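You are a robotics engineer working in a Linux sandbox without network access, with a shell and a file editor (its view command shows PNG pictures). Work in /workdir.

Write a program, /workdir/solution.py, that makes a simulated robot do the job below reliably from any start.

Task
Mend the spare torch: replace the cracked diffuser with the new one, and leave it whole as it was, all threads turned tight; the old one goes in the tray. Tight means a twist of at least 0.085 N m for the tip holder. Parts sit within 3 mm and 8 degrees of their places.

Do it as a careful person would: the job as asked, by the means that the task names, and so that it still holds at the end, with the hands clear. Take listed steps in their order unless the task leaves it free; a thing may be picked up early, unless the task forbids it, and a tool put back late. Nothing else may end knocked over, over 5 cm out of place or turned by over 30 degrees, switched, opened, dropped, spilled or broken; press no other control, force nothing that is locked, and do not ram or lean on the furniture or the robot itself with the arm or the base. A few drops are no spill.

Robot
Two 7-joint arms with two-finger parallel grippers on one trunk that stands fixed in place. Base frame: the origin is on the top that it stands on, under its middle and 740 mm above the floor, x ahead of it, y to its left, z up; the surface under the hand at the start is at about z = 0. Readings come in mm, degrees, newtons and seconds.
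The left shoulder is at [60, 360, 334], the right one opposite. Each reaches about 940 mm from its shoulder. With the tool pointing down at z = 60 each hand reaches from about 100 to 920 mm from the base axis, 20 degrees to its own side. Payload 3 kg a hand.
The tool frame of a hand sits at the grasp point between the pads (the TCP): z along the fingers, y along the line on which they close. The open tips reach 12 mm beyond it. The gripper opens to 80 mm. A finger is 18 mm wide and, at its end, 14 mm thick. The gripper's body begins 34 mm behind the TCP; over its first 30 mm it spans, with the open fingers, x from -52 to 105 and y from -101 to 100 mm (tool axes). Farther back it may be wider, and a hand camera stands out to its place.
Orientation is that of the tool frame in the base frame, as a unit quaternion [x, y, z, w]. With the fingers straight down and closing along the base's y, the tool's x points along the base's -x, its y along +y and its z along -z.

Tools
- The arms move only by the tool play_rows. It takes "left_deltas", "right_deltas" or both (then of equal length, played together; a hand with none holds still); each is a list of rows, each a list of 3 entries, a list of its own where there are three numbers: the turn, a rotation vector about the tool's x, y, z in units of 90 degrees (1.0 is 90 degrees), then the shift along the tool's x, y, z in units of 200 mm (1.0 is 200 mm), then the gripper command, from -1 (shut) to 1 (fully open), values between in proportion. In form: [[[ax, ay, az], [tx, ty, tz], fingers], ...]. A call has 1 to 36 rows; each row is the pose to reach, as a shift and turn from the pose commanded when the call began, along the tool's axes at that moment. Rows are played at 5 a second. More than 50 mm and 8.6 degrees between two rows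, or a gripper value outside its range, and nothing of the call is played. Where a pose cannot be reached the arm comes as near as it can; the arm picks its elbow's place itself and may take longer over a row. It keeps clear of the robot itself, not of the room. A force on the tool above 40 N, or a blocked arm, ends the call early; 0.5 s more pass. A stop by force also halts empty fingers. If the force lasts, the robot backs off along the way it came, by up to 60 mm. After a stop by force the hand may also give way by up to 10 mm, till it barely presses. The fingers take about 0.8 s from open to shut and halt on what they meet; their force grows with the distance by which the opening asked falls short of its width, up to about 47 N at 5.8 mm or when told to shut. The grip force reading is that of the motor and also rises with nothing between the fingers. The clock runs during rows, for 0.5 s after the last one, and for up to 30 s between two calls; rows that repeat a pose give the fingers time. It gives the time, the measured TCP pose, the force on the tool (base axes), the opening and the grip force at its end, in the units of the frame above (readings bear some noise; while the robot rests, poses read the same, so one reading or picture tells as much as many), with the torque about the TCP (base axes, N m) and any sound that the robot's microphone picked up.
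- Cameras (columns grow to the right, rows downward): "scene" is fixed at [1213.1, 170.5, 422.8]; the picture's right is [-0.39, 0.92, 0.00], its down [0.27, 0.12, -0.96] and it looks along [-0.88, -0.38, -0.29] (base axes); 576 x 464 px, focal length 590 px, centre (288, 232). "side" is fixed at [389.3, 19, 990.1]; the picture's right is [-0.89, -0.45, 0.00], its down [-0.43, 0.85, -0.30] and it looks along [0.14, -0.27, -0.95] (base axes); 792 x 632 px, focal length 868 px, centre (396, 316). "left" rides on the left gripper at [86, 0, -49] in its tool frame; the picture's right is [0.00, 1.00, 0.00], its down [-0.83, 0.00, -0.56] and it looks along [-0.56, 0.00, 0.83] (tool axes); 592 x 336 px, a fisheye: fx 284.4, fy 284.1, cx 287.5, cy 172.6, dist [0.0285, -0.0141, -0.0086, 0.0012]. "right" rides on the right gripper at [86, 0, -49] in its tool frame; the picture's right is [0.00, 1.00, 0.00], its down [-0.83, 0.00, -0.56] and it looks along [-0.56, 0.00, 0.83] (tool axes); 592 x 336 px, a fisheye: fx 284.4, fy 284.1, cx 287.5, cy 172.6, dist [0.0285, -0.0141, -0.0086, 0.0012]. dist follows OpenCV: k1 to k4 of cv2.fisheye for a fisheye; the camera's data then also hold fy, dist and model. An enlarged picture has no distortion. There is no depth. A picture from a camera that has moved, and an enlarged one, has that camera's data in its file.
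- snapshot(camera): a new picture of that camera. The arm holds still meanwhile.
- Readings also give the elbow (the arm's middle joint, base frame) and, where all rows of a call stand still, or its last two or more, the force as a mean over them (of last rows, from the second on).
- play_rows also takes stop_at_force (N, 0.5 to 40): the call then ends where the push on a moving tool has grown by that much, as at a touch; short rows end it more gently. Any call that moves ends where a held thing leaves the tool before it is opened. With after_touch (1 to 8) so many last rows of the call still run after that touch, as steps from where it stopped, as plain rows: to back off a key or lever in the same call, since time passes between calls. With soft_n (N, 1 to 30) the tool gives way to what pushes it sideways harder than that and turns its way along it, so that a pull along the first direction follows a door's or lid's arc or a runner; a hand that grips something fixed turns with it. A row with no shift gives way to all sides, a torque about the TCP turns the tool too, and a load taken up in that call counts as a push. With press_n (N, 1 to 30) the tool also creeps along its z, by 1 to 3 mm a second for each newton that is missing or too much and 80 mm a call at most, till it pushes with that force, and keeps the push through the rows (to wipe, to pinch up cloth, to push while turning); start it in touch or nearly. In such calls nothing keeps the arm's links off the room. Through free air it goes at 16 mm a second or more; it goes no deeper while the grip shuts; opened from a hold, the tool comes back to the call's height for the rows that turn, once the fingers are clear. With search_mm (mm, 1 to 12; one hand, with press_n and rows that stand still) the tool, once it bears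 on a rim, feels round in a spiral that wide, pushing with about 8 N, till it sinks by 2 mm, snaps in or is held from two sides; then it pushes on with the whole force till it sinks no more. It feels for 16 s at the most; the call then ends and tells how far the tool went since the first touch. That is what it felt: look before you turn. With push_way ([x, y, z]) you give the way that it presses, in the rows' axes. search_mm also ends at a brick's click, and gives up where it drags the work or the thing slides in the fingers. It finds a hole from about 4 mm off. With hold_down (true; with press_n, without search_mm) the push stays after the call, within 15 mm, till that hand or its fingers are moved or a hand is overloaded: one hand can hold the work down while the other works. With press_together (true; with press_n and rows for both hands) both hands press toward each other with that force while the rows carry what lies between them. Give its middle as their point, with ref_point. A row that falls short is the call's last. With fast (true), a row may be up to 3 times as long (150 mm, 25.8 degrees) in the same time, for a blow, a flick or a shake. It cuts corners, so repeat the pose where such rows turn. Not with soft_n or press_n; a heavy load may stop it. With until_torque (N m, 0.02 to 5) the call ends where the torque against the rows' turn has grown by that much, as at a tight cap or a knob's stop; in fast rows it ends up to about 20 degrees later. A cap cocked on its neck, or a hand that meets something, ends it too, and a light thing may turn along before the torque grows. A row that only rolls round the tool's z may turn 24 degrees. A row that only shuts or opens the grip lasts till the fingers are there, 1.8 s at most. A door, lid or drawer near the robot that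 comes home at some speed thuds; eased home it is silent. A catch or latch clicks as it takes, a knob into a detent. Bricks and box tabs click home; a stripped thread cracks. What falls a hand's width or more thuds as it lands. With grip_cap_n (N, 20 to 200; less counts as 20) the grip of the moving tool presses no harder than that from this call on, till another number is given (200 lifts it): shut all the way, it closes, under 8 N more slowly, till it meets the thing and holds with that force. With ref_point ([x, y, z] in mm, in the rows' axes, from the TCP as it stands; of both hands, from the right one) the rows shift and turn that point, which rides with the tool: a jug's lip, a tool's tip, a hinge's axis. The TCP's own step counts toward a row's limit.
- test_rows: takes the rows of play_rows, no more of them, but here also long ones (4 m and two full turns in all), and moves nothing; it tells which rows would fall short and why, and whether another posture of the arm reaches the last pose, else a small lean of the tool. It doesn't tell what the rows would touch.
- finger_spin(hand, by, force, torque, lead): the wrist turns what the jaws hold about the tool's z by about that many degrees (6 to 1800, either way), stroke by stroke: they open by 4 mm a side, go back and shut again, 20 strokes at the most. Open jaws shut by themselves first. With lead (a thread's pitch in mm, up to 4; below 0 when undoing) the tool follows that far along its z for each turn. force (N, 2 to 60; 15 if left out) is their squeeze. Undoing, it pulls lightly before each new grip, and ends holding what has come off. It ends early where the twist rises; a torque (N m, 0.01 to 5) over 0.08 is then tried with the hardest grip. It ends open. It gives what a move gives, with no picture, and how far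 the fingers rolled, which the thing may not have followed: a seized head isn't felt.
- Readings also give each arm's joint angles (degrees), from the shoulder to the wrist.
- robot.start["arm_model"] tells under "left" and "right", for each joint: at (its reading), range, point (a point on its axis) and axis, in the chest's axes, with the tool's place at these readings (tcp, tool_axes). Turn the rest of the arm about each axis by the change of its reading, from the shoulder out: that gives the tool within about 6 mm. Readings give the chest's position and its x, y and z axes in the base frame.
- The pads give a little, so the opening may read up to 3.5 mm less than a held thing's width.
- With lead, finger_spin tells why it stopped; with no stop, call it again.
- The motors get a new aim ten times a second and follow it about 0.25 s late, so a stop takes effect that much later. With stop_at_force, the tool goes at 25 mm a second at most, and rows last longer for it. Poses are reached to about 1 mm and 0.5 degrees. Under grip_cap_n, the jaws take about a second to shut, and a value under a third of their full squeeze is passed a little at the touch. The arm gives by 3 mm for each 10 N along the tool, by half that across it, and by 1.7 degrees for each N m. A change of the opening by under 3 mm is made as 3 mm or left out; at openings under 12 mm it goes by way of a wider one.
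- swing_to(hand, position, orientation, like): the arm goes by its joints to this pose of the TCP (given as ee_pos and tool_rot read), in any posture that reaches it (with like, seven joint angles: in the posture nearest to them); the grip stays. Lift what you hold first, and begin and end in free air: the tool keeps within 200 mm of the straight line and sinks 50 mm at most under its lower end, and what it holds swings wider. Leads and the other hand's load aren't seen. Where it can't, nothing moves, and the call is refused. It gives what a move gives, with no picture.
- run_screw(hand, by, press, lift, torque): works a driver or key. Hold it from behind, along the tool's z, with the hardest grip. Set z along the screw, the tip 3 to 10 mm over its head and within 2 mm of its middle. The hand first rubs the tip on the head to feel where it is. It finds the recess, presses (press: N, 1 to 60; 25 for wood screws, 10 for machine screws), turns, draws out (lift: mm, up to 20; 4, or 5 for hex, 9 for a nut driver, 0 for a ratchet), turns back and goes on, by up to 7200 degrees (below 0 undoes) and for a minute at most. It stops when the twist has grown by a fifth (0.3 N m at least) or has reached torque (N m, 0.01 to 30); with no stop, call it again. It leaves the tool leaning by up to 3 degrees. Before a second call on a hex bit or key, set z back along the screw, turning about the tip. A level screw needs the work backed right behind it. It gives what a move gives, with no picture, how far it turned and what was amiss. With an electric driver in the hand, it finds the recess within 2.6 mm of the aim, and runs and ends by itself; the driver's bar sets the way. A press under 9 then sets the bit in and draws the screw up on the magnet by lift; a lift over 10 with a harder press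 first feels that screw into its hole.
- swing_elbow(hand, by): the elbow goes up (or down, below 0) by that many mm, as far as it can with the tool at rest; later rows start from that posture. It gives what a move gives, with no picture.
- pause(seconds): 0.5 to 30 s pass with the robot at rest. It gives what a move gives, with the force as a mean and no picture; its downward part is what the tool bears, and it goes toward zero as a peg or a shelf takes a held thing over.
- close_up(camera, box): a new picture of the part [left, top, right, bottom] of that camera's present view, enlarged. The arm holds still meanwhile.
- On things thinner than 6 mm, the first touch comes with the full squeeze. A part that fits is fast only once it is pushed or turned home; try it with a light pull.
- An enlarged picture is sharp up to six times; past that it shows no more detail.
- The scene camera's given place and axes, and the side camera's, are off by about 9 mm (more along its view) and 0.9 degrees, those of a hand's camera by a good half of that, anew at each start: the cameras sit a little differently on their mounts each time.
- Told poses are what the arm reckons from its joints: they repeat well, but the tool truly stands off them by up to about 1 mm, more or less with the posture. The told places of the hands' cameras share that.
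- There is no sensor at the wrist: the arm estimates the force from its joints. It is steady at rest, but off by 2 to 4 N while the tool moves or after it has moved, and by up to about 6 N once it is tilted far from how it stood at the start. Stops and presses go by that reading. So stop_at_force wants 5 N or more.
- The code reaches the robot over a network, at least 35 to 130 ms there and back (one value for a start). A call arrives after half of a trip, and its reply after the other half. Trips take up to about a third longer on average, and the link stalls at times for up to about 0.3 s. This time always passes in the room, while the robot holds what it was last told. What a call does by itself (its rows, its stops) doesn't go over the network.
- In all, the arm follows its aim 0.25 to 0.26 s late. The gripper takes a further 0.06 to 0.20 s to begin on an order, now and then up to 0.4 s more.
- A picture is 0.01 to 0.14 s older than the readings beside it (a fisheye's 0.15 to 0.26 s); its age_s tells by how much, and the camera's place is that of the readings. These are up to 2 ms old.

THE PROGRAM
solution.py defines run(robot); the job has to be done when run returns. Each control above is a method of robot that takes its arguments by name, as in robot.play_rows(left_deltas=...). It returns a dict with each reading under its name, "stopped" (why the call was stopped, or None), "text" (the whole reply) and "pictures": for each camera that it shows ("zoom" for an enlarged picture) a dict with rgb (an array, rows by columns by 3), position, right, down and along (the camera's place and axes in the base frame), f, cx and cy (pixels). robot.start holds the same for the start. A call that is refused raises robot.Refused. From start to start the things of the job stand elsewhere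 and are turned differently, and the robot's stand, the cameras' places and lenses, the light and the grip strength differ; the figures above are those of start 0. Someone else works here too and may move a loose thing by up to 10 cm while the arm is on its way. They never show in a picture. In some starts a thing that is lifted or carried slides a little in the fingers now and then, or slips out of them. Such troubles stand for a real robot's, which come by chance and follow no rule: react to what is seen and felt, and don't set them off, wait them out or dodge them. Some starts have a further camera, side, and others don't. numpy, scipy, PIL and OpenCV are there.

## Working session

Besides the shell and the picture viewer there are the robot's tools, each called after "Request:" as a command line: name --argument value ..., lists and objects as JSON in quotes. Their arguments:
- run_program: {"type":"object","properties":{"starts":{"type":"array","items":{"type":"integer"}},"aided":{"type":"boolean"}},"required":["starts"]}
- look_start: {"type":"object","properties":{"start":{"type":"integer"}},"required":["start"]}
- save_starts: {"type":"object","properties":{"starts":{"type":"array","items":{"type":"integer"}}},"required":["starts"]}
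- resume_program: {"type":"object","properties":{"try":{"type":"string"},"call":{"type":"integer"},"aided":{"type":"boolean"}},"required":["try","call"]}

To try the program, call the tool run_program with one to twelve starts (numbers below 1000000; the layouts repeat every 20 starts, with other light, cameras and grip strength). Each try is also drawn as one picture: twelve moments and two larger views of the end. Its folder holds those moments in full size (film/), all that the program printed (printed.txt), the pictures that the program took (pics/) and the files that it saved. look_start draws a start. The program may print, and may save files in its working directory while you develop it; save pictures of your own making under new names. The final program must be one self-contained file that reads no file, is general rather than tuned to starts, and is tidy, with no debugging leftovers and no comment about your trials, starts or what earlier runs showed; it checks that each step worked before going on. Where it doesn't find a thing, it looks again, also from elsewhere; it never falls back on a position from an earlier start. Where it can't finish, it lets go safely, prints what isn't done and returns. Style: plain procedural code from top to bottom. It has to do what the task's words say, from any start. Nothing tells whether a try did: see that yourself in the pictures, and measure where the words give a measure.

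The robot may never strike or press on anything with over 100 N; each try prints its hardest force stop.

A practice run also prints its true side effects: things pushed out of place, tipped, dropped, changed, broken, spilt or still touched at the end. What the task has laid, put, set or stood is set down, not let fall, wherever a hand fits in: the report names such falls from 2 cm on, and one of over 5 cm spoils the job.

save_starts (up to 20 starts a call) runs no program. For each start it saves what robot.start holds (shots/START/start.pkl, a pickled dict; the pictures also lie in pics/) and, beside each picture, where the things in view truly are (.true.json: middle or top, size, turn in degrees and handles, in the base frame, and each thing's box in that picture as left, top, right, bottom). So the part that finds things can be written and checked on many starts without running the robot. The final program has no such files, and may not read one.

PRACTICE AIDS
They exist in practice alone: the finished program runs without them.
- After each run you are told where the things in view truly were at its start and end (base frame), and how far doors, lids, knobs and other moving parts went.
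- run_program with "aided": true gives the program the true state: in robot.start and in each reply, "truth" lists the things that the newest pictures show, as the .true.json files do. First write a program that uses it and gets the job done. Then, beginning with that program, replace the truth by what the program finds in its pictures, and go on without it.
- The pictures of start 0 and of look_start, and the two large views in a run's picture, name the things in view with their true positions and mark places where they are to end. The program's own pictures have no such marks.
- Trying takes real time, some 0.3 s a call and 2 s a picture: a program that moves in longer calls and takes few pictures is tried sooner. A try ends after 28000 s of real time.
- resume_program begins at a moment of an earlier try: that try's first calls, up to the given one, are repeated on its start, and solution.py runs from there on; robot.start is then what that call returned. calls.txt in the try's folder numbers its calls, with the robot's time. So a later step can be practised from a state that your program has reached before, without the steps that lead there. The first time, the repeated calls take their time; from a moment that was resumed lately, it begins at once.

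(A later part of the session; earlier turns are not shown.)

Request:
run_program --starts '[30,5,9,0,11,15]' --aided true

```text
start 30: the program crashed; ended at 197 s after 83 calls; force stops 1, the hardest at 40 N; side effects: none; picture: runs/021_start30/film.png
truly, at the start (base frame, mm): diffuser middle [423.0, 55.0, 12.0], turned 114.0 degrees; tip holder middle [475.0, -40.0, 116.0], turned -180.0 degrees; gas nozzle middle [475.0, -40.0, 96.0], turned -180.0 degrees; scrap tray top [705.0, 10.0, 4.0], turned -180.0 degrees; leaflet middle [584.0, -229.0, 133.0], turned -179.0 degrees; tray middle [705.0, 10.0, 12.0], turned -180.0 degrees; wax tin middle [850.0, -130.0, 10.0], turned 180.0 degrees; ladybird middle [849.0, 56.0, 10.0], turned -100.0 degrees; mouse middle [852.0, -39.0, 11.0], turned -95.0 degrees
truly, at the end (base frame, mm): diffuser middle [423.0, 55.0, 12.0], turned 114.0 degrees; tip holder middle [475.0, -40.0, 116.0], turned -180.0 degrees; gas nozzle middle [428.0, -81.0, 12.0], turned 52.0 degrees; cracked diffuser middle [475.0, -40.0, 84.0], turned -180.0 degrees; scrap tray top [705.0, 10.0, 4.0], turned -180.0 degrees; leaflet middle [585.0, -232.0, 133.0], turned -178.0 degrees; tray middle [705.0, 10.0, 12.0], turned -180.0 degrees; wax tin middle [850.0, -130.0, 10.0], turned 180.0 degrees; mouse middle [852.0, -39.0, 11.0], turned -95.0 degrees; ladybird middle [849.0, 56.0, 10.0], turned -100.0 degrees
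Setback: the gas nozzle slipped out of the fingers.
cycle 0: off at [428. -81.  12.] axis [ 0.79 -0.62  0.01]
Setback: the fingers met something on the way to the gas nozzle.
Traceback (most recent call last):
  File "solution.py", line 1080, in put_on
    pick_up(robot, part, pose)
    ~~~~~~~^^^^^^^^^^^^^^^^^^^
  File "solution.py", line 1158, in g
    r=f(*a,**k)
  File "solution.py", line 868, in pick_up
    pose = reach_for(robot, part, pose)
  File "solution.py", line 832, in reach_for
    raise Setback(f"the fingers met something on the way to the {PARTS[part]['name']}")
<run_path>.Setback: the fingers met something on the way to the gas nozzle

During handling of the above exception, another exception occurred:

Traceback (most recent call last):
  File "solution.py", line 1182, in run
    try: _run(_Proxy(robot))
         ~~~~^^^^^^^^^^^^^^^
  File "solution.py", line 1208, in _run
    put_on(robot,_PART); world['tried'].clear()
    ~~~~~~^^^^^^^^^^^^^
  File "solution.py", line 1158, in g
    r=f(*a,**k)
  File "solution.py", line 1091, in put_on
    recover(robot, setback)
    ~~~~~~~^^^^^^^^^^^^^^^^
  File "solution.py", line 1158, in g
    r=f(*a,**k)
  File "solution.py", line 1034, in recover
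    set_fingers(robot, max(arm['opening'], arm['gap'] + 10 * (arm['opening'] == 0)))
    ~~~~~~~~~~~^^^^^^^^^^^^^^^^^^^^^^^^^^^^^^^^^^^^^^^^^^^^^^^^^^^^^^^^^^^^^^^^^^^^^
  File "solution.py", line 392, in set_fingers
    play(robot, [row()] * 2, **options)
    ~~~~^^^^^^^^^^^^^^^^^^^^^^^^^^^^^^^
  File "solution.py", line 387, in play
    return note(robot.play_rows(left_deltas=rows, **options))
                ~~~~~~~~~~~~~~~^^^^^^^^^^^^^^^^^^^^^^^^^^^^^
  File "solution.py", line 1143, in call
    r=f(**kw); _n['call']+=1
Refused: 1.0025 is not a number from -1 to 1

start 5: the program ran to its end; ended at 839 s after 394 calls; force stops 1, the hardest at 48 N; side effects: none; picture: runs/021_start5/film.png
truly, at the start (base frame, mm): diffuser middle [394.0, 12.0, 12.0], turned -121.0 degrees; tip holder middle [425.0, -90.0, 116.0], turned -180.0 degrees; gas nozzle middle [425.0, -90.0, 96.0], turned -180.0 degrees; scrap tray top [655.0, -40.0, 4.0], turned -180.0 degrees; leaflet middle [358.0, -260.0, 133.0], turned 177.0 degrees; tray middle [655.0, -40.0, 12.0], turned -180.0 degrees; ladybird middle [799.0, 7.0, 10.0], turned -100.0 degrees
truly, at the end (base frame, mm): diffuser middle [394.0, 12.0, 12.0], turned -121.0 degrees; tip holder middle [425.0, -90.0, 116.0], turned -180.0 degrees; gas nozzle middle [425.0, -90.0, 96.0], turned 0.0 degrees; cracked diffuser middle [425.0, -90.0, 84.0], turned -180.0 degrees; scrap tray top [655.0, -40.0, 4.0], turned -180.0 degrees; leaflet middle [359.0, -268.0, 133.0], turned 178.0 degrees; tray middle [655.0, -40.0, 12.0], turned -180.0 degrees
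Setback: the gas nozzle slipped out of the fingers.
cycle 0: off at [286. -86.  42.] axis [0. 0. 1.]
cycle 0: on, 118 s, truth [425.0, -90.0, 97.0]
Setback: the gas nozzle slipped out of the fingers.
cycle 1: off at [ 358. -103.   12.] axis [ 0.28 -0.96  0.01]
Setback: the gas nozzle cannot be held upright over the torch with this grip.
Setback: the gas nozzle cannot be held upright over the torch with this grip.
cycle 1: on, 269 s, truth [425.0, -90.0, 96.0]
Setback: the gas nozzle slipped out of the fingers.
cycle 2: off at [286. -85.  42.] axis [0. 0. 1.]
cycle 2: on, 118 s, truth [425.0, -91.0, 96.0]
Setback: the gas nozzle slipped out of the fingers.
cycle 3: off at [312. -50.  12.] axis [ 0.6   0.8  -0.01]
Setback: the gas nozzle cannot be held upright over the torch with this grip.
Setback: the gas nozzle cannot be held upright over the torch with this grip.
cycle 3: on, 270 s, truth [425.0, -90.0, 96.0]

start 9: the program ran to its end; ended at 1497 s after 593 calls; force stops 1, the hardest at 46 N; side effects: none; picture: runs/021_start9/film.png
truly, at the start (base frame, mm): diffuser middle [474.0, 109.0, 12.0], turned -81.0 degrees; tip holder middle [475.0, -40.0, 116.0], turned -180.0 degrees; gas nozzle middle [475.0, -40.0, 96.0], turned -180.0 degrees; scrap tray top [705.0, 10.0, 4.0], turned -180.0 degrees; leaflet middle [418.0, -243.0, 133.0], turned -167.0 degrees; tray middle [705.0, 10.0, 12.0], turned -180.0 degrees
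truly, at the end (base frame, mm): diffuser middle [474.0, 109.0, 12.0], turned -81.0 degrees; tip holder middle [475.0, -40.0, 116.0], turned -180.0 degrees; gas nozzle middle [475.0, -40.0, 97.0], turned 43.0 degrees; cracked diffuser middle [475.0, -40.0, 84.0], turned -180.0 degrees; scrap tray top [705.0, 10.0, 4.0], turned -180.0 degrees; leaflet middle [426.0, -272.0, 133.0], turned -170.0 degrees; tray middle [705.0, 10.0, 12.0], turned -180.0 degrees; mouse middle [852.0, -39.0, 11.0], turned -95.0 degrees
Setback: the gas nozzle slipped out of the fingers.
cycle 0: off at [ 285. -100.   12.] axis [-0.78 -0.62  0.01]
Setback: the gas nozzle cannot be held upright over the torch with this grip.
Setback: the gas nozzle cannot be held upright over the torch with this grip.
cycle 0: on, 272 s, truth [476.0, -40.0, 96.0]
Setback: the hand did not get where it was sent.
cycle 1: off at [371. -40.  42.] axis [0. 0. 1.]
cycle 1: on, 108 s, truth [474.0, -40.0, 96.0]
Setback: the gas nozzle slipped out of the fingers.
cycle 2: off at [368. -42.  42.] axis [0. 0. 1.]
cycle 2: on, 133 s, truth [474.0, -41.0, 97.0]
Setback: the gas nozzle slipped out of the fingers.
cycle 3: off at [ 408. -129.   12.] axis [ 1.   -0.01 -0.01]
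Setback: the hand met something on its way down.
Setback: the fingers met something on the way to the gas nozzle.
Setback: the hand met something on its way down.
Setback: the hand met something on its way down.
Setback: the hand met something on its way down.
Setback: the fingers met something on the way to the gas nozzle.
Setback: the hand met something on its way down.
Setback: the hand met something on its way down.
Setback: the hand met something on its way down.
Setback: the fingers met something on the way to the gas nozzle.
Setback: the fingers met something on the way to the gas nozzle.
Setback: the hand met something on its way down.
Setback: the fingers met something on the way to the gas nozzle.
Setback: the fingers met something on the way to the gas nozzle.
cycle 3: on, 898 s, truth [475.0, -40.0, 97.0]
Setback: the hand did not get where it was sent.
Setback: the hand did not get where it was sent.
Setback: the hand did not get where it was sent.
Setback: the hand did not get where it was sent.
Setback: the hand did not get where it was sent.

start 0: the program ran to its end; ended at 785 s after 340 calls; force stops 0; side effects: none; picture: runs/021_start0/film.png
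truly, at the start (base frame, mm): diffuser middle [311.0, -105.0, 12.0], turned 180.0 degrees; tip holder middle [425.0, -190.0, 116.0], turned -180.0 degrees; gas nozzle middle [425.0, -190.0, 96.0], turned -180.0 degrees; scrap tray top [655.0, -140.0, 4.0], turned -180.0 degrees; leaflet middle [535.0, -474.0, 133.0], turned -178.0 degrees; tray middle [655.0, -140.0, 12.0], turned -180.0 degrees
truly, at the end (base frame, mm): diffuser middle [311.0, -105.0, 12.0], turned 180.0 degrees; tip holder middle [425.0, -190.0, 116.0], turned -180.0 degrees; gas nozzle middle [657.0, -286.0, 13.0], turned -106.0 degrees; cracked diffuser middle [425.0, -190.0, 84.0], turned -180.0 degrees; scrap tray top [655.0, -140.0, 4.0], turned -180.0 degrees; leaflet middle [535.0, -474.0, 133.0], turned -178.0 degrees; tray middle [655.0, -140.0, 12.0], turned -180.0 degrees
Setback: the gas nozzle slipped out of the fingers.
cycle 0: off at [ 389. -310.   13.] axis [-0.99 -0.12 -0.01]
Setback: the gas nozzle cannot be held upright over the torch with this grip.
Setback: the gas nozzle cannot be held upright over the torch with this grip.
cycle 0: on, 255 s, truth [425.0, -191.0, 96.0]
Setback: the gas nozzle slipped out of the fingers.
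cycle 1: off at [ 320. -334.   12.] axis [-0.7   0.71 -0.01]
cycle 1: on, 197 s, truth [425.0, -190.0, 96.0]
Setback: the gas nozzle slipped out of the fingers.
Setback: the hand did not get where it was sent.
Setback: the hand did not get where it was sent.
Setback: the hand did not get where it was sent.
Setback: the hand did not get where it was sent.
Setback: the hand did not get where it was sent.
Setback: the hand did not get where it was sent.
FAILED the gas nozzle was not found

start 11: the program ran to its end; ended at 918 s after 445 calls; force stops 1, the hardest at 40 N; side effects: none; picture: runs/021_start11/film.png
truly, at the start (base frame, mm): diffuser middle [351.0, 44.0, 12.0], turned 172.0 degrees; tip holder middle [425.0, -40.0, 116.0], turned -180.0 degrees; gas nozzle middle [425.0, -40.0, 96.0], turned -180.0 degrees; scrap tray top [655.0, 10.0, 4.0], turned -180.0 degrees; leaflet middle [408.0, -290.0, 133.0], turned 172.0 degrees; wax tin middle [800.0, -130.0, 10.0], turned 180.0 degrees; tray middle [655.0, 10.0, 12.0], turned -180.0 degrees
truly, at the end (base frame, mm): diffuser middle [351.0, 44.0, 12.0], turned 172.0 degrees; tip holder middle [425.0, -40.0, 116.0], turned -180.0 degrees; gas nozzle middle [425.0, -40.0, 96.0], turned 15.0 degrees; cracked diffuser middle [425.0, -40.0, 84.0], turned 180.0 degrees; scrap tray top [655.0, 10.0, 4.0], turned -180.0 degrees; leaflet middle [408.0, -292.0, 133.0], turned 173.0 degrees; tray middle [655.0, 10.0, 12.0], turned -180.0 degrees
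Setback: the gas nozzle slipped out of the fingers.
cycle 0: off at [322. -98.  42.] axis [0. 0. 1.]
cycle 0: on, 120 s, truth [425.0, -41.0, 96.0]
Setback: the gas nozzle slipped out of the fingers.
cycle 1: off at [321. -96.  42.] axis [0. 0. 1.]
cycle 1: on, 94 s, truth [425.0, -40.0, 96.0]
Setback: the gas nozzle slipped out of the fingers.
cycle 2: off at [222. -89.  12.] axis [-0.56 -0.83  0.03]
cycle 2: on, 196 s, truth [425.0, -40.0, 96.0]
Setback: the gas nozzle slipped out of the fingers.
cycle 3: off at [333. -30.  11.] axis [-0.02  1.   -0.02]
Setback: the gas nozzle cannot be held upright over the torch with this grip.
Setback: the gas nozzle cannot be held upright over the torch with this grip.
Setback: the gas nozzle is no longer where it was.
Setback: the gas nozzle cannot be held upright over the torch with this grip.
Setback: the gas nozzle cannot be held upright over the torch with this grip.
cycle 3: on, 442 s, truth [425.0, -40.0, 96.0]

start 15: the program ran to its end; ended at 1069 s after 449 calls; force stops 1, the hardest at 40 N; side effects: none; picture: runs/021_start15/film.png
truly, at the start (base frame, mm): diffuser middle [340.0, -126.0, 12.0], turned 117.0 degrees; tip holder middle [425.0, -140.0, 116.0], turned -180.0 degrees; gas nozzle middle [425.0, -140.0, 96.0], turned -180.0 degrees; scrap tray top [655.0, -90.0, 4.0], turned -180.0 degrees; leaflet middle [521.0, -346.0, 133.0], turned -178.0 degrees
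truly, at the end (base frame, mm): diffuser middle [340.0, -126.0, 12.0], turned 117.0 degrees; tip holder middle [425.0, -140.0, 116.0], turned -180.0 degrees; gas nozzle middle [444.0, -24.0, 12.0], turned 180.0 degrees; cracked diffuser middle [425.0, -140.0, 84.0], turned -180.0 degrees; scrap tray top [655.0, -90.0, 4.0], turned -180.0 degrees; tray middle [655.0, -90.0, 12.0], turned -180.0 degrees; leaflet middle [521.0, -346.0, 133.0], turned -178.0 degrees
Setback: the gas nozzle slipped out of the fingers.
cycle 0: off at [525. -44.  12.] axis [ 0.1  -0.99  0.01]
Setback: the gas nozzle cannot be held upright over the torch with this grip.
Setback: the gas nozzle cannot be held upright over the torch with this grip.
Setback: the gas nozzle cannot be held upright over the torch with this grip.
Setback: the gas nozzle cannot be held upright over the torch with this grip.
Setback: the gas nozzle cannot be held upright over the torch with this grip.
Setback: the gas nozzle cannot be held upright over the torch with this grip.
Setback: the gas nozzle cannot be held upright over the torch with this grip.
Setback: the gas nozzle cannot be held upright over the torch with this grip.
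Setback: the gas nozzle cannot be held upright over the torch with this grip.
Setback: the gas nozzle cannot be held upright over the torch with this grip.
Setback: the gas nozzle cannot be held upright over the torch with this grip.
Setback: the gas nozzle cannot be held upright over the torch with this grip.
Setback: the gas nozzle cannot be held upright over the torch with this grip.
Setback: the gas nozzle cannot be held upright over the torch with this grip.
Setback: the gas nozzle cannot be held upright over the torch with this grip.
Setback: the gas nozzle cannot be held upright over the torch with this grip.
Setback: the gas nozzle cannot be held upright over the torch with this grip.
Setback: the gas nozzle cannot be held upright over the torch with this grip.
Setback: the gas nozzle cannot be held upright over the torch with this grip.
Setback: the gas nozzle cannot be held upright over the torch with this grip.
Setback: the gas nozzle cannot be held upright over the torch with this grip.
Setback: the gas nozzle cannot be held upright over the torch with this grip.
Setback: the gas nozzle cannot be held upright over the torch with this grip.
Setback: the gas nozzle cannot be held upright over the torch with this grip.
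FAILED the gas nozzle could not be put on
```

```bash
cd /workdir; ls; ls src tools runs | head -100; wc -l src/*
```

```text
__pycache__
clean.py
pics
runs
shots
solution.py
src
start0
tools
runs:
002_start4
003_start4
004_start4
005_start4
006_start4
007_start4
008_start4
009_start4
010_start0
011_start0
012_start1
012_start10
012_start2
012_start3
012_start4
012_start5
012_start6
012_start7
012_start8
012_start9
013_start1
013_start2
013_start4
013_start9
014_start0
014_start1
014_start2
014_start3
015_start0
015_start10
015_start4
015_start5
015_start6
015_start7
015_start8
015_start9
016_start1
016_start11
016_start12
016_start13
016_start2
016_start3
016_start4
016_start8
017_start14
017_start15
017_start16
017_start17
017_start18
017_start19
017_start4
017_start8
018_start20
018_start21
018_start22
018_start23
018_start24
018_start25
018_start26
018_start27
018_start28
018_start29
018_start30
018_start31
019_start20
019_start23
019_start30
020_start0
020_start11
020_start30
020_start5
020_start8
020_start9
021_start0
021_start11
021_start15
021_start30
021_start5
021_start9

src:
a_head.py
b_fit.py
c_map.py
d_arm.py
e_look.py
f_job.py

tools:
aided1.py
aided2.py
base.py
build.sh
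dev_tail.py
ed.py
exp3.py
fallback_018.py
lg.sh
mc.py
   56 src/a_head.py
  208 src/b_fit.py
   92 src/c_map.py
  181 src/d_arm.py
  212 src/e_look.py
  378 src/f_job.py
 1127 total
```

```bash
cd /workdir; cat src/a_head.py src/d_arm.py
```

```text
"""Replaces the cracked diffuser of the spare torch, with the left arm and its hand camera.

Lengths are in mm, angles in degrees. A part's pose is (foot, frame): the middle of its bottom
face, and its axes with z from foot to top. The hand's attitude is (yaw, tilt): it points down at
tilt 0, and a positive tilt raises the camera's side.
"""
import functools
import itertools

import cv2
import numpy as np
from scipy.optimize import least_squares
from scipy.spatial.transform import Rotation

# seat: the foot's height on the torch; rest: the same before it is screwed or pushed home;
# over: the top of what it goes over; grips: where it is held above its foot, first standing, then lying.
PARTS = {
    'nozzle': {'name': 'gas nozzle', 'length': 84, 'radius': 12.5, 'colour': 'copper',
               'seat': 54, 'rest': 59, 'over': 136, 'grips': (59, 50, 34, 64), 'squeeze': 200},
    'holder': {'name': 'tip holder', 'length': 40, 'radius': 8, 'colour': 'copper',
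               'seat': 96, 'rest': 101, 'over': 104, 'grips': (14, 11.5), 'squeeze': 200},
    'old': {'name': 'cracked diffuser', 'length': 24, 'radius': 9, 'colour': 'brown',
            'seat': 72, 'rest': 72, 'over': 104, 'grips': (21, 12), 'squeeze': 30},
    'new': {'name': 'new diffuser', 'length': 24, 'radius': 9, 'colour': 'white',
            'seat': 72, 'rest': 72, 'over': 104, 'grips': (21, 13), 'squeeze': 30},
}
PARTS['mouth'] = PARTS['nozzle']
THREAD_LEAD = 1.25
PLATE_SIZE, PLATE_TOP = np.array([160, 75]), 10
CLAMP_SIZE, CLAMP_TOP = np.array([140, 46]), 40
TRAY_SIZE, TRAY_FLOOR, TRAY_TOP = np.array([110, 85]), 4, 24

# The hand camera's nominal place and axes (right, down, along), and the hand's boxes, in tool axes.
CAMERA_PLACE = np.array([86., 0, -49])
CAMERA_AXES = np.array([[0, 1, 0], [-0.8276, 0, -0.5613], [-0.5613, 0, 0.8276]]).T
HAND_BOXES = [((-26, 26), (-101, 101), (-65, -34)), ((-33, 33), (-103, 103), (-105, -65)),
              ((-52, -26), (-17, 17), (-64, -34)), ((62, 105), (-22, 22), (-80, -34)),
              ((26, 62), (-10, 10), (-80, -60)), ((-50, 50), (-50, 50), (-275, -105))]

CELL = 2.0
GRID = np.stack(np.meshgrid(np.arange(100, 1000, CELL), np.arange(-550, 450, CELL), indexing='ij'), -1)
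UP = np.array([0., 0., 1.])
FAIR_MATCH, CLEAR_MATCH = 0.55, 0.64

arm = {}    # the left hand: its last readings, the opening asked, what it holds and how
world = {}  # the camera's correction, the table's map and the last known pose of each thing


class Setback(Exception):
    """A step did not go as planned; the job goes on from what is seen next."""


class Unfinished(Exception):
    """The job cannot be carried on."""




def attitude(yaw, tilt=0):
    return turn(yaw * UP) @ np.diag([-1., 1, -1]) @ turn([0, tilt, 0])


def note(reply):
    """Takes the readings from a reply, and notices when the held part has gone."""
    frame = Rotation.from_quat(reply['left_tool_rot']).as_matrix()
    joints = reply['left_joint angles']
    rough = joints[6] - joints[0] - joints[2]
    yaw = np.degrees(np.arctan2(-frame[0, 1], frame[1, 1]))
    arm.update(place=np.array(reply['left_ee_pos'], float), frame=frame, gap=reply['left_opening'],
               yaw=rough + (yaw - rough + 180) % 360 - 180,
               tilt=np.degrees(np.arctan2(frame[2, 0], -frame[2, 2])))
    arm['snapped'] |= 'snap' in reply['text']
    if arm['holds'] and arm['gap'] < 3:
        part, arm['holds'] = arm['holds'], None
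        world['poses'][part] = (arm['place'] * [1, 1, 0], np.eye(3))
        raise Setback(f"the {PARTS[part]['name']} slipped out of the fingers")
    return reply


def row(rotation=(0, 0, 0), shift=(0, 0, 0)):
    return [[float(a) / 90 for a in rotation], [float(a) / 200 for a in shift], arm['opening'] / 40 - 1]


def play(robot, rows, **options):
    return note(robot.play_rows(left_deltas=rows, **options))


def set_fingers(robot, opening, **options):
    arm['opening'] = float(opening)
    play(robot, [row()] * 2, **options)


def path_rows(place, yaw, tilt, shares):
    """Rows that go these shares of the way from the hand's pose to the given one."""
    rows = []
    for share in shares:
        frame = attitude(arm['yaw'] + share * (yaw - arm['yaw']), arm['tilt'] + share * (tilt - arm['tilt']))
        rotation = Rotation.from_matrix(arm['frame'].T @ frame).as_rotvec(degrees=True)
        rows.append(row(rotation, share * (place - arm['place']) @ arm['frame']))
    return rows


def move(robot, place, yaw=None, tilt=None, step=30, **options):
    """Goes straight to the pose. With stop_at_force it tells whether a touch ended the move."""
    yaw = arm['yaw'] if yaw is None else yaw
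    tilt = arm['tilt asked'] = arm['tilt asked'] if tilt is None else tilt
    while True:
        count = int(max(np.linalg.norm(place - arm['place']) / step,
                        (abs(yaw - arm['yaw']) + abs(tilt - arm['tilt'])) / 6.5)) + 1
        shares = np.arange(1, min(count, 26) + 1) / count
        goal = arm['place'] + shares[-1] * (place - arm['place'])
        reply = play(robot, path_rows(place, yaw, tilt, [*shares, shares[-1]]), **options)
        if reply['stopped'] and 'stop_at_force' in options:
            return True
        if reply['stopped'] or np.linalg.norm(goal - arm['place']) > 10:
            raise Setback('the hand did not get where it was sent')
        if count <= 26:
            return False


def lower(robot, place, beyond, step):
    """Feels its way down to so far beyond the place, and tells how far above the place it ended."""
    move(robot, place - beyond * UP, step=step, stop_at_force=7)
    if arm['place'][2] > place[2] + 4:
        move(robot, arm['place'] + 6 * UP)
        move(robot, place - beyond * UP, step=2, stop_at_force=8)
    return arm['place'][2] - place[2]


def reachable(robot, place, yaw, tilt):
    """Whether a leaning hand gets to the pose; one that points straight down does."""
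    if abs(tilt) < 12:
        return True
    rows = path_rows(place, yaw, tilt, np.linspace(0.1, 1, 10))
    return 'fall short' not in robot.test_rows(left_deltas=rows)['text']


def box_points(box, gap):
    """Points on the faces of a box."""
    ranges = [np.linspace(low, high, int((high - low) / gap) + 2) for low, high in box]
    points = np.array(list(itertools.product(*ranges)))
    return points[((points == points.min(0)) | (points == points.max(0))).any(1)]


@functools.cache
def hand_points(opening):
    half = opening / 2
    finger = np.vstack([box_points(((-9, 9), (half, half + 14), (-10, 12)), 6),
                        box_points(((-10, 10), (half + 10, half + 30), (-34, -16)), 8)])
    return np.vstack([finger, finger * [1, -1, 1]] + [box_points(box, 10) for box in HAND_BOXES])


def obstacles(without=None, torch=True):
    """Height maps of all that is in the way, widened by 0, 4, ... 20 mm."""
    heights = world['heights'].copy()
    if world['tray'] is not None:
        heights[within(world['tray'], GRID)] = TRAY_TOP
        heights[within(world['tray'], GRID, -5)] = TRAY_FLOOR
    posts = [(world['torch'], 14, PARTS['holder']['over'])] if torch else []
    for part, pose in world['poses'].items():
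        if pose is not None and part not in (without, arm['holds']) and (torch or not on_torch(pose)):
            radius, axis = PARTS[part]['radius'], pose[1][:, 2]
            for point in pose[0] + np.linspace(0, PARTS[part]['length'], 6)[:, None] * axis:
                posts.append((point[:2], radius + 1, point[2] + radius * np.hypot(*axis[:2])))
    for spot, radius, top in posts:
        near = np.linalg.norm(GRID - spot, axis=-1) <= radius
        heights[near] = np.maximum(heights[near], top)
    return np.array([cv2.dilate(heights + (heights > 0) * np.float32(margin / 2), disc(margin))
                     for margin in range(0, 21, 4)])


def clearance(maps, points):
    """How far (up to 20 mm) the points keep from the obstacles; below 0, how deep they cut in."""
    i, j = np.clip(((points[:, :2] - GRID[0, 0]) / CELL).round().astype(int), 0, np.array(GRID.shape[:2]) - 1).T
    depths = (maps[:, i, j] - points[:, 2]).max(1)
    return -depths[0] if depths[0] > 0 else 4.0 * ((depths <= 0).sum() - 1)


def yaw_choices(place, first=0, every=15):
    """The yaws first + n * every that the wrist can take above this place, the easiest first."""
    middle = -np.degrees(np.arctan2(360 - place[1], place[0] - 60))
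    yaws = first % every + np.arange(-360, 360, every)
    return sorted(yaws[abs(yaws - middle) <= 145], key=lambda yaw: abs(yaw + 90))


def travel(robot, place, yaw, tilt=0):
    """Goes up, across and down to the pose, as high as the things on the way ask for."""
    maps, points = obstacles(), hand_points(arm['gap'])
    if arm['holds']:
        foot, frame = arm['grip']
        size = (-PARTS[arm['holds']]['radius'], PARTS[arm['holds']]['radius'])
        points = np.vstack([points, foot + box_points((size, size, (-22, 20)), 8) @ frame.T])
    start = arm['place']
    for height in np.arange(max(start[2], place[2]), 520, 10):
        sweep = [points @ attitude(arm['yaw'] + share * (yaw - arm['yaw']),
                                   arm['tilt'] + share * (tilt - arm['tilt'])).T
                 + [*(start + share * (place - start))[:2], height] for share in np.linspace(0, 1, 25)]
        if clearance(maps, np.vstack(sweep)) >= 8:
            break
    if height > start[2] + 3:
        move(robot, np.array([*start[:2], height]), step=20)
    move(robot, np.array([*place[:2], height]), yaw, tilt)
    if clearance(maps, points @ attitude(yaw, tilt).T + place) < 4:
        if move(robot, place, yaw, tilt, step=4, stop_at_force=8):
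            raise Setback('the hand met something on its way down')
    elif height > place[2] + 1:
        move(robot, place, yaw, tilt, step=20)


def as_view(picture):
    """A picture with its camera's place and axes, corrected for how the camera really sits."""
    axes = np.array([picture['right'], picture['down'], picture['along']], float).T
    tool, mount = axes @ CAMERA_AXES.T, world['mount']
    return {'rgb': picture['rgb'], 'tool': tool, 'axes': turn(tool @ mount[3:]) @ axes,
            'eye': arm['place'] + tool @ (CAMERA_PLACE + mount[:3]),
            'focal': np.array([picture['f'], picture.get('fy', picture['f'])]),
            'centre': np.array([picture['cx'], picture['cy']]),
            'dist': picture['dist'] if picture.get('model') == 'fisheye' else None}


def snapshot(robot):
    note(robot.pause(seconds=0.5))
    return as_view(robot.snapshot(camera='left')['pictures']['left'])


def close_up(robot, point, reach):
    """An enlarged picture of what lies within reach of the point."""
    note(robot.pause(seconds=0.5))
    right, down, along = (arm['frame'] @ CAMERA_AXES).T
    wide = as_view({**robot.start['pictures']['left'], 'right': right, 'down': down, 'along': along})
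    half = wide['focal'][0] * reach / np.linalg.norm(point - wide['eye'])
    size = np.array(wide['rgb'].shape[1::-1])
    middle = np.clip(project(wide, point), 10, size - 10)
    box = [*np.maximum(middle - half, 0), *np.minimum(middle + half, size)]
    view = as_view(robot.close_up(camera='left', box=[float(edge) for edge in box])['pictures']['zoom'])
    view['pixels_per_mm'] = view['focal'][0] / ((point - view['eye']) @ view['axes'][:, 2])
    return view
```

```bash
cd /workdir; cat src/f_job.py
```

```text
def held_pose():
    foot, frame = arm['grip']
    return arm['place'] + arm['frame'] @ foot, arm['frame'] @ frame


def lean_in_hand(axis):
    """The hand's tilt that stands a part with this axis (in tool axes) upright."""
    return np.degrees(np.arctan2(axis[0], -axis[2]))


def off_the_floor(place, tilt):
    """The place, raised as far as the finger tips need at that tilt."""
    fingers = 12 * np.cos(np.radians(tilt)) + 9 * abs(np.sin(np.radians(tilt)))
    return np.array([*place[:2], max(place[2], floor_at(place[:2]) + fingers + 1.5)])


def grasp_choices(part, pose):
    """Ways to take the part, each as (cost, width, place, yaw, tilt, pose once gripped).

    Where there is little room the hand may lean, or close askew on a lying part, which turns it square.
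    """
    facts, choices = PARTS[part], []
    if standing(pose):
        place = pose[0] + facts['grips'][0] * pose[1][:, 2]
        flats = np.degrees(np.arctan2(pose[1][1, 0], pose[1][0, 0]))
        yaws = yaw_choices(place, flats, 60) if part == 'holder' else yaw_choices(place)
        for yaw, tilt in itertools.product(yaws, (0,) if on_torch(pose) else (0, -15, 20, 40)):
            cost = 0.02 * abs(yaw + 90) + (14 + 0.1 * abs(tilt)) * (tilt != 0)
            choices.append((cost, 2 * facts['radius'], off_the_floor(place, tilt), yaw, tilt, pose))
        return choices
    ends = (pose, reversed_pose(part, pose)) if part in ('old', 'new') else (pose,)
    tilts, skews = (40, 30, 20, 0, -10, -20), (0, -20, 20, -35, 35, -48, 48)
    for (foot, frame), grip, tilt, skew in itertools.product(ends, facts['grips'][1:], tilts, skews):
        axis, level = frame[:, 2], unit(frame[:, 2] * [1, 1, 0])
        middle = foot + grip * axis
        place = off_the_floor(middle, tilt)
        place -= (place - middle) @ axis / (level @ axis) * level
        swing = turn(skew * UP)
        width = (2 * facts['radius'] + 26 * abs(swing[0, 1])) / swing[0, 0]
        for yaw in yaw_choices(place, np.degrees(np.arctan2(axis[1], axis[0])) + skew, 180):
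            lean = tilt if part == 'old' else lean_in_hand(swing @ axis @ attitude(yaw, tilt))
            cost = 0.2 * (abs(lean) + abs(skew) + abs(grip - facts['grips'][1])) + 12 * (skew != 0)
            choices.append((cost, width, place, yaw, tilt, (middle + swing @ (foot - middle), swing @ frame)))
    return choices


def plan_grasps(part, pose):
    """The grasps as (cost, opening, place, yaw, tilt, pose once gripped), the roomiest untried one first."""
    maps, plans = obstacles(without=part, torch=not on_torch(pose)), []
    for (cost, width, place, yaw, tilt, gripped), spare in itertools.product(grasp_choices(part, pose), (18, 8)):
        opening = min(round(width + spare), 80)
        room = clearance(maps, hand_points(opening) @ attitude(yaw, tilt).T + place + 0.1 * UP)
        tries = sum(np.linalg.norm([*place, yaw, tilt] - tried) < 8 for tried in world['tried'])
        cost += 20 * tries - min(room, 16) + 40 * (room < 0) - 0.7 * spare
        plans.append((cost, opening, place, yaw, tilt, gripped))
    return sorted(plans, key=lambda plan: plan[0])


def reach_for(robot, part, pose):
    """Brings the open fingers round the part, with a last look on the way. Gives its pose once gripped.

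    A grasp that fails on the way stays on the list of tried ones.
    """
    for looks_left in (3, 2, 1, 0):
        plan = next((plan for plan in plan_grasps(part, pose)[:40] if reachable(robot, *plan[2:5])), None)
        if plan is None:
            raise Unfinished(f"the {PARTS[part]['name']} is out of reach")
        _, arm['opening'], place, yaw, tilt, gripped = plan
        world['tried'].append(np.array([*place, yaw, tilt]))
        top = max(pose[0][2], pose[0][2] + PARTS[part]['length'] * pose[1][2, 2]) + 25 * (not standing(pose))
        travel(robot, np.array([*place[:2], top + 28]), yaw, tilt)
        seen = pose if on_torch(pose) else look_again(robot, part, pose)
        moved = np.linalg.norm(middle_of(part, seen) - middle_of(part, pose))
        pose = world['poses'][part] = seen
        if moved < 1.2 or not looks_left:
            break
        world['tried'].pop()
    if lower(robot, place, 0, 4) > 4:
        raise Setback(f"the fingers met something on the way to the {PARTS[part]['name']}")
    world['tried'].pop()
    return pose if standing(pose) else gripped


def take_hold(robot, part, pose):
    """Shuts the fingers on the part, checks its width, and notes how it sits between them."""
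    facts = PARTS[part]
    set_fingers(robot, 0, grip_cap_n=facts['squeeze'])
    if not -4.5 < arm['gap'] - 2 * facts['radius'] < 1.5:
        raise Setback(f"the fingers did not close on the {facts['name']}")
    foot, axis = (pose[0] - arm['place']) @ arm['frame'], pose[1][:, 2] @ arm['frame']
    arm['grip'] = (foot * [1, 0, 1], turn([0, 180 - lean_in_hand(axis), 0]))
    arm['holds'], arm['snapped'] = part, False


def release(robot):
    """Eases the push, opens the fingers and rises clear of the part."""
    part, pose = arm['holds'], held_pose()
    arm['holds'], world['poses'][part] = None, pose
    play(robot, [row(shift=1.5 * UP @ arm['frame'])])
    set_fingers(robot, arm['gap'] + 16)
    move(robot, np.array([*arm['place'][:2], max(arm['place'][2], pose[0][2] + PARTS[part]['length']) + 25]), step=8)


def unscrew(robot):
    """Turns the tip holder till it is off its thread and still held."""
    for _ in range(6):
        reply = note(robot.finger_spin(hand='left', by=-1800, force=30, lead=-THREAD_LEAD))
        if 'come off' in str(reply['stopped']):
            return np.array([*world['torch'], arm['place'][2] - PARTS['holder']['grips'][0]]), np.eye(3)
    raise Setback('the tip holder did not come off its thread')


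def pick_up(robot, part, pose):
    """Takes the part from where it is, and lifts it clear."""
    pose = reach_for(robot, part, pose)
    if part == 'holder' and on_torch(pose):
        pose = unscrew(robot)
    take_hold(robot, part, pose)
    rise = max(PARTS[part]['over'] + 28 - pose[0][2], 10) if on_torch(pose) else 28
    move(robot, arm['place'] + rise * UP, step=6)
    look_in_hand(robot)


def parking_spot(part):
    """Free mat near the torch, with room for the hand to work round this part and the others."""
    room = distance_to(~world['free'])
    from_torch = np.linalg.norm(GRID - world['torch'], axis=-1)
    score = np.minimum(room, 75) - 0.25 * from_torch - 500 * ((room < 35) | (from_torch < 80))
    others = [(middle_of(other, pose)[:2], 145 if 'nozzle' in (part, other) else 80)
              for other, pose in world['poses'].items() if other != part and pose is not None and not on_torch(pose)]
    others += [(world['tray'][0], 145)] + [(spot, 60) for spot in world['blocked']]
    for spot, distance in others:
        score -= 2 * np.maximum(distance - np.linalg.norm(GRID - spot, axis=-1), 0)
    return GRID.reshape(-1, 2)[score.argmax()]


def tray_middle(robot):
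    """Looks at the tray from above, and follows it if it has been moved."""
    for height in (130, 300, 130, 380, 130):
        spot = world['tray'][0]
        travel(robot, np.array([*spot, height]), yaw_choices(spot)[0])
        tray = find_box(snapshot(robot), 'red', 0.7 * TRAY_TOP, TRAY_SIZE)
        world['tray'] = tray or world['tray']
        if tray and np.linalg.norm(tray[0] - spot) < 12:
            return tray[0]
    raise Unfinished('the tray was not found again')


def plan_set_down(robot, spot):
    """The hand's pose that rests the held part on the spot: upright, or else as squarely as there is room for."""
    part, (foot, frame) = arm['holds'], arm['grip']
    rim = PARTS[part]['radius'] * turn(np.arange(0, 360, 30)[:, None] * UP)[:, :, 0]
    body = foot + np.vstack([rim, rim + PARTS[part]['length'] * UP]) @ frame.T
    maps, points, floor = obstacles(), hand_points(arm['gap'] + 16), floor_at(spot)
    lean = lean_in_hand(frame[:, 2])
    for tilt in (lean, *np.linspace((lean + 45) % 90 - 45, 0, 4)):
        tilt, plans = tilt * (abs(tilt) > 2), []
        part_depth, hand_depth = (-(cloud @ attitude(0, tilt)[2]).min() for cloud in (body, points))
        for yaw in yaw_choices(spot):
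            frame = attitude(yaw, tilt)
            place = np.array([*(spot - (frame @ body.mean(0))[:2]), floor + max(part_depth, hand_depth)])
            room = clearance(maps, points @ frame.T + place + (1.6 if floor else 0.1) * UP)
            plans.append((0.02 * abs(yaw + 90) - min(room, 16), room, place, yaw))
        for _, room, place, yaw in sorted(plans, key=lambda plan: plan[0]):
            if tilt == 0 or room >= 0 and hand_depth < part_depth + 1.5 and reachable(robot, place, yaw, tilt):
                return place, yaw, tilt


def set_down(robot, spot):
    """Carries the held part to the spot, lowers it till it rests there, and lets go."""
    for _ in range(4):
        place, yaw, tilt = plan_set_down(robot, spot)
        travel(robot, place + 28 * UP, yaw, tilt)
        if look_in_hand(robot) < 2:
            break
    if lower(robot, place, 6, 2) > 5 and len(world['blocked']) < 3:
        look_in_hand(robot)
        if arm['place'][2] > plan_set_down(robot, spot)[0][2] + 5:
            world['blocked'].append(spot)
            raise Setback('something is in the way of setting the part down')
    world['blocked'].clear()
    release(robot)


def plan_insertion(robot):
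    """The hand's pose that holds the part upright where it first rests on the torch."""
    facts, (foot, frame) = PARTS[arm['holds']], arm['grip']
    lean = lean_in_hand(frame[:, 2])
    tilt = lean * (abs(lean) > 1.5)
    maps, points, plans = obstacles(torch=False), hand_points(arm['gap'] + 16), []
    for yaw in yaw_choices(world['torch']):
        place = np.array([*world['torch'], facts['rest']]) - attitude(yaw, tilt) @ foot
        room = clearance(maps, points @ attitude(yaw, tilt).T + place)
        if abs(tilt) < 12 or abs(tilt) < 93 and room >= 4:
            plans.append((0.05 * abs(yaw - (-90 if tilt < 25 else 15)) - min(room, 16), place, yaw))
    for _, place, yaw in sorted(plans, key=lambda plan: plan[0]):
        if reachable(robot, place, yaw, tilt):
            return place, yaw, tilt
    raise Setback(f"the {facts['name']} cannot be held upright over the torch with this grip")


def insert(robot):
    """Carries the held part over the torch and lowers it till it rests on its axis."""
    part = arm['holds']
    facts = PARTS[part]
    depth = facts['over'] - facts['rest']
    for _ in range(4):
        place, yaw, tilt = plan_insertion(robot)
        travel(robot, place + (depth + 28) * UP, yaw, tilt)
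        if look_in_hand(robot) < 1:
            break
    move(robot, place + (depth + 6) * UP, yaw, tilt, step=8)
    for attempt in range(4):
        move(robot, place - 3 * UP, yaw, tilt, step=2 if part == 'nozzle' else 1.5, stop_at_force=7)
        if arm['place'][2] < place[2] + 2 and (attempt or part != 'holder'):
            break
        play(robot, [row()] * 3, press_n=8, search_mm=4, push_way=(-UP @ arm['frame']).tolist())
        place[:2] = arm['place'][:2]
        if arm['place'][2] < place[2] + 2:
            break
    look_in_hand(robot)
    foot = held_pose()[0]
    if foot[2] > facts['rest'] + (2 if part == 'holder' else 8) or np.linalg.norm(foot[:2] - world['torch']) > 4:
        raise Setback(f"the {facts['name']} did not go onto the torch")


def push_home(robot):
    """Pushes the held nozzle down, harder step by step, and tells whether it snapped in or bore a firm push."""
    start, depth, force = arm['place'][2], 0, 0
    while not arm['snapped'] and force < 26 and depth < 24:
        reply = play(robot, [row(shift=(0, 0, 2))])
        if reply['stopped']:
            return True
        depth, force = depth + 2, np.linalg.norm(reply['left_wrist_force'])
    play(robot, [row(shift=(0, 0, start - arm['place'][2] - depth))] * 2)
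    return arm['snapped'] or force >= 26


def screw_down(robot):
    """Turns the tip holder down its thread till it bears on the diffuser."""
    if arm['holds']:
        world['poses']['holder'], arm['holds'] = held_pose(), None
    for _ in range(3):
        if note(robot.finger_spin(hand='left', by=1800, force=30, lead=THREAD_LEAD, torque=0.15))['stopped']:
            break
    set_fingers(robot, 32)
    move(robot, arm['place'] + 45 * UP, step=8)


def tighten(robot, pose):
    """Turns the seated tip holder by its flats till its corners pry the jaws apart.

    That takes well over the twist asked for, and the capped grip keeps it from stripping the thread.
    """
    reach_for(robot, 'holder', pose)
    set_fingers(robot, 0, grip_cap_n=40)
    narrowest, tight = arm['gap'], False
    for _ in range(22):
        play(robot, [row(rotation=(0, 0, 4))] * 2)
        narrowest = min(narrowest, arm['gap'])
        tight = 12 < narrowest < 14.3 and arm['gap'] > narrowest + 0.5
        if tight:
            break
    set_fingers(robot, 32)
    move(robot, arm['place'] + 45 * UP, step=8)
    return tight


def recover(robot, setback):
    """After a setback: opens fingers that hold nothing, and rises clear."""
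    print(f'Setback: {setback}.')
    try:
        note(robot.pause(seconds=1))
        if arm['holds']:
            move(robot, arm['place'] + 30 * UP, step=6)
            look_in_hand(robot)
            return
    except Setback as further:
        print(f'Setback: {further}.')
    if not arm['holds']:
        set_fingers(robot, max(arm['opening'], arm['gap'] + 10 * (arm['opening'] == 0)))
        play(robot, [row(shift=d * UP @ arm['frame']) for d in range(6, 37, 6)])


def take_off(robot, part):
    """Gets the part off the torch: the cracked diffuser into the tray, the others onto the mat."""
    laid = False
    for attempt in range(10):
        try:
            if not arm['holds']:
                pose = locate(robot, part)
                in_tray = within(world['tray'], middle_of(part, pose)[:2], -6) and (laid or attempt > 5)
                if not on_torch(pose) and (in_tray or part != 'old'):
                    return
                laid = False
                pick_up(robot, part, pose)
            set_down(robot, tray_middle(robot) if part == 'old' else parking_spot(part))
            laid = True
        except Setback as setback:
            recover(robot, setback)
    raise Unfinished(f"the {PARTS[part]['name']} could not be taken off and set down")


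def put_on(robot, part):
    """Gets the part onto the torch and home: the diffuser seated, the holder tight, the nozzle snapped."""
    facts, fast, stuck, misses = PARTS[part], False, 0, 0
    for _ in range(24):
        try:
            if arm['holds'] and misses > 1:
                set_down(robot, parking_spot(part))
            if arm['holds']:
                insert(robot)
            else:
                pose, misses = locate(robot, part), 0
                height = pose[0][2] if on_torch(pose) and pose[1][2, 2] > 0.99 else np.inf
                seated = height < facts['seat'] + (1.2 if part == 'holder' else 2.4)
                if seated and (fast or part == 'new'):
                    return
                if seated and part == 'holder':
                    fast = tighten(robot, pose)
                    continue
                if part != 'new' and height < facts['rest'] + 2.5 and stuck < 2:
                    stuck += 1
                    take_hold(robot, part, reach_for(robot, part, pose))
                else:
                    stuck, fast = 0, False
                    pick_up(robot, part, pose)
                    insert(robot)
            square = abs(arm['tilt asked']) < 4 and abs(arm['grip'][0][2] - facts['grips'][0]) < 4
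            if part == 'holder' and square:
                screw_down(robot)
                continue
            if part == 'nozzle':
                fast = arm['snapped'] or square and push_home(robot)
            release(robot)
        except Setback as setback:
            misses += 1
            recover(robot, setback)
    raise Unfinished(f"the {facts['name']} could not be put on")


def stand_clear(robot):
    """Sets down whatever is still held, and lifts the open hand well above the work."""
    for _ in range(5):
        try:
            if arm['holds']:
                set_down(robot, parking_spot(arm['holds']))
            set_fingers(robot, max(arm['gap'] + 16, 32) if arm['gap'] < 60 else 80)
            move(robot, np.array([*arm['place'][:2], max(arm['place'][2], 300)]), step=15)
            return
        except Setback as setback:
            recover(robot, setback)


def run(robot):
    arm.update({'holds': None, 'grip': None, 'opening': 80.0, 'tilt asked': 0, 'snapped': False})
    world.update(mount=np.zeros(6), tray=None, poses=dict.fromkeys(('nozzle', 'holder', 'old', 'new')), blocked=[], tried=[])
    note(robot.start)
    steps = [('find the torch', look_for_torch), ('measure the torch', calibrate_camera), ('survey the table', survey),
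             ('find the new diffuser', locate, 'new'),
             ('pull off the gas nozzle', take_off, 'nozzle'), ('unscrew the tip holder', take_off, 'holder'),
             ('lay the cracked diffuser in the tray', take_off, 'old'), ('seat the new diffuser', put_on, 'new'),
             ('screw the tip holder tight', put_on, 'holder'), ('snap the gas nozzle on', put_on, 'nozzle')]
    try:
        park_right_arm(robot)
        while steps:
            _, action, *parts = steps[0]
            action(robot, *parts)
            steps.pop(0)
    except (Unfinished, Setback, robot.Refused) as trouble:
        print(f'Stopped: {trouble}.')
    try:
        stand_clear(robot)
    except robot.Refused as trouble:
        print(f'The hand could not be drawn back: {trouble}')
    print('Not done: ' + ', '.join(step[0] for step in steps) + '.' if steps else 'The torch is mended.')
```

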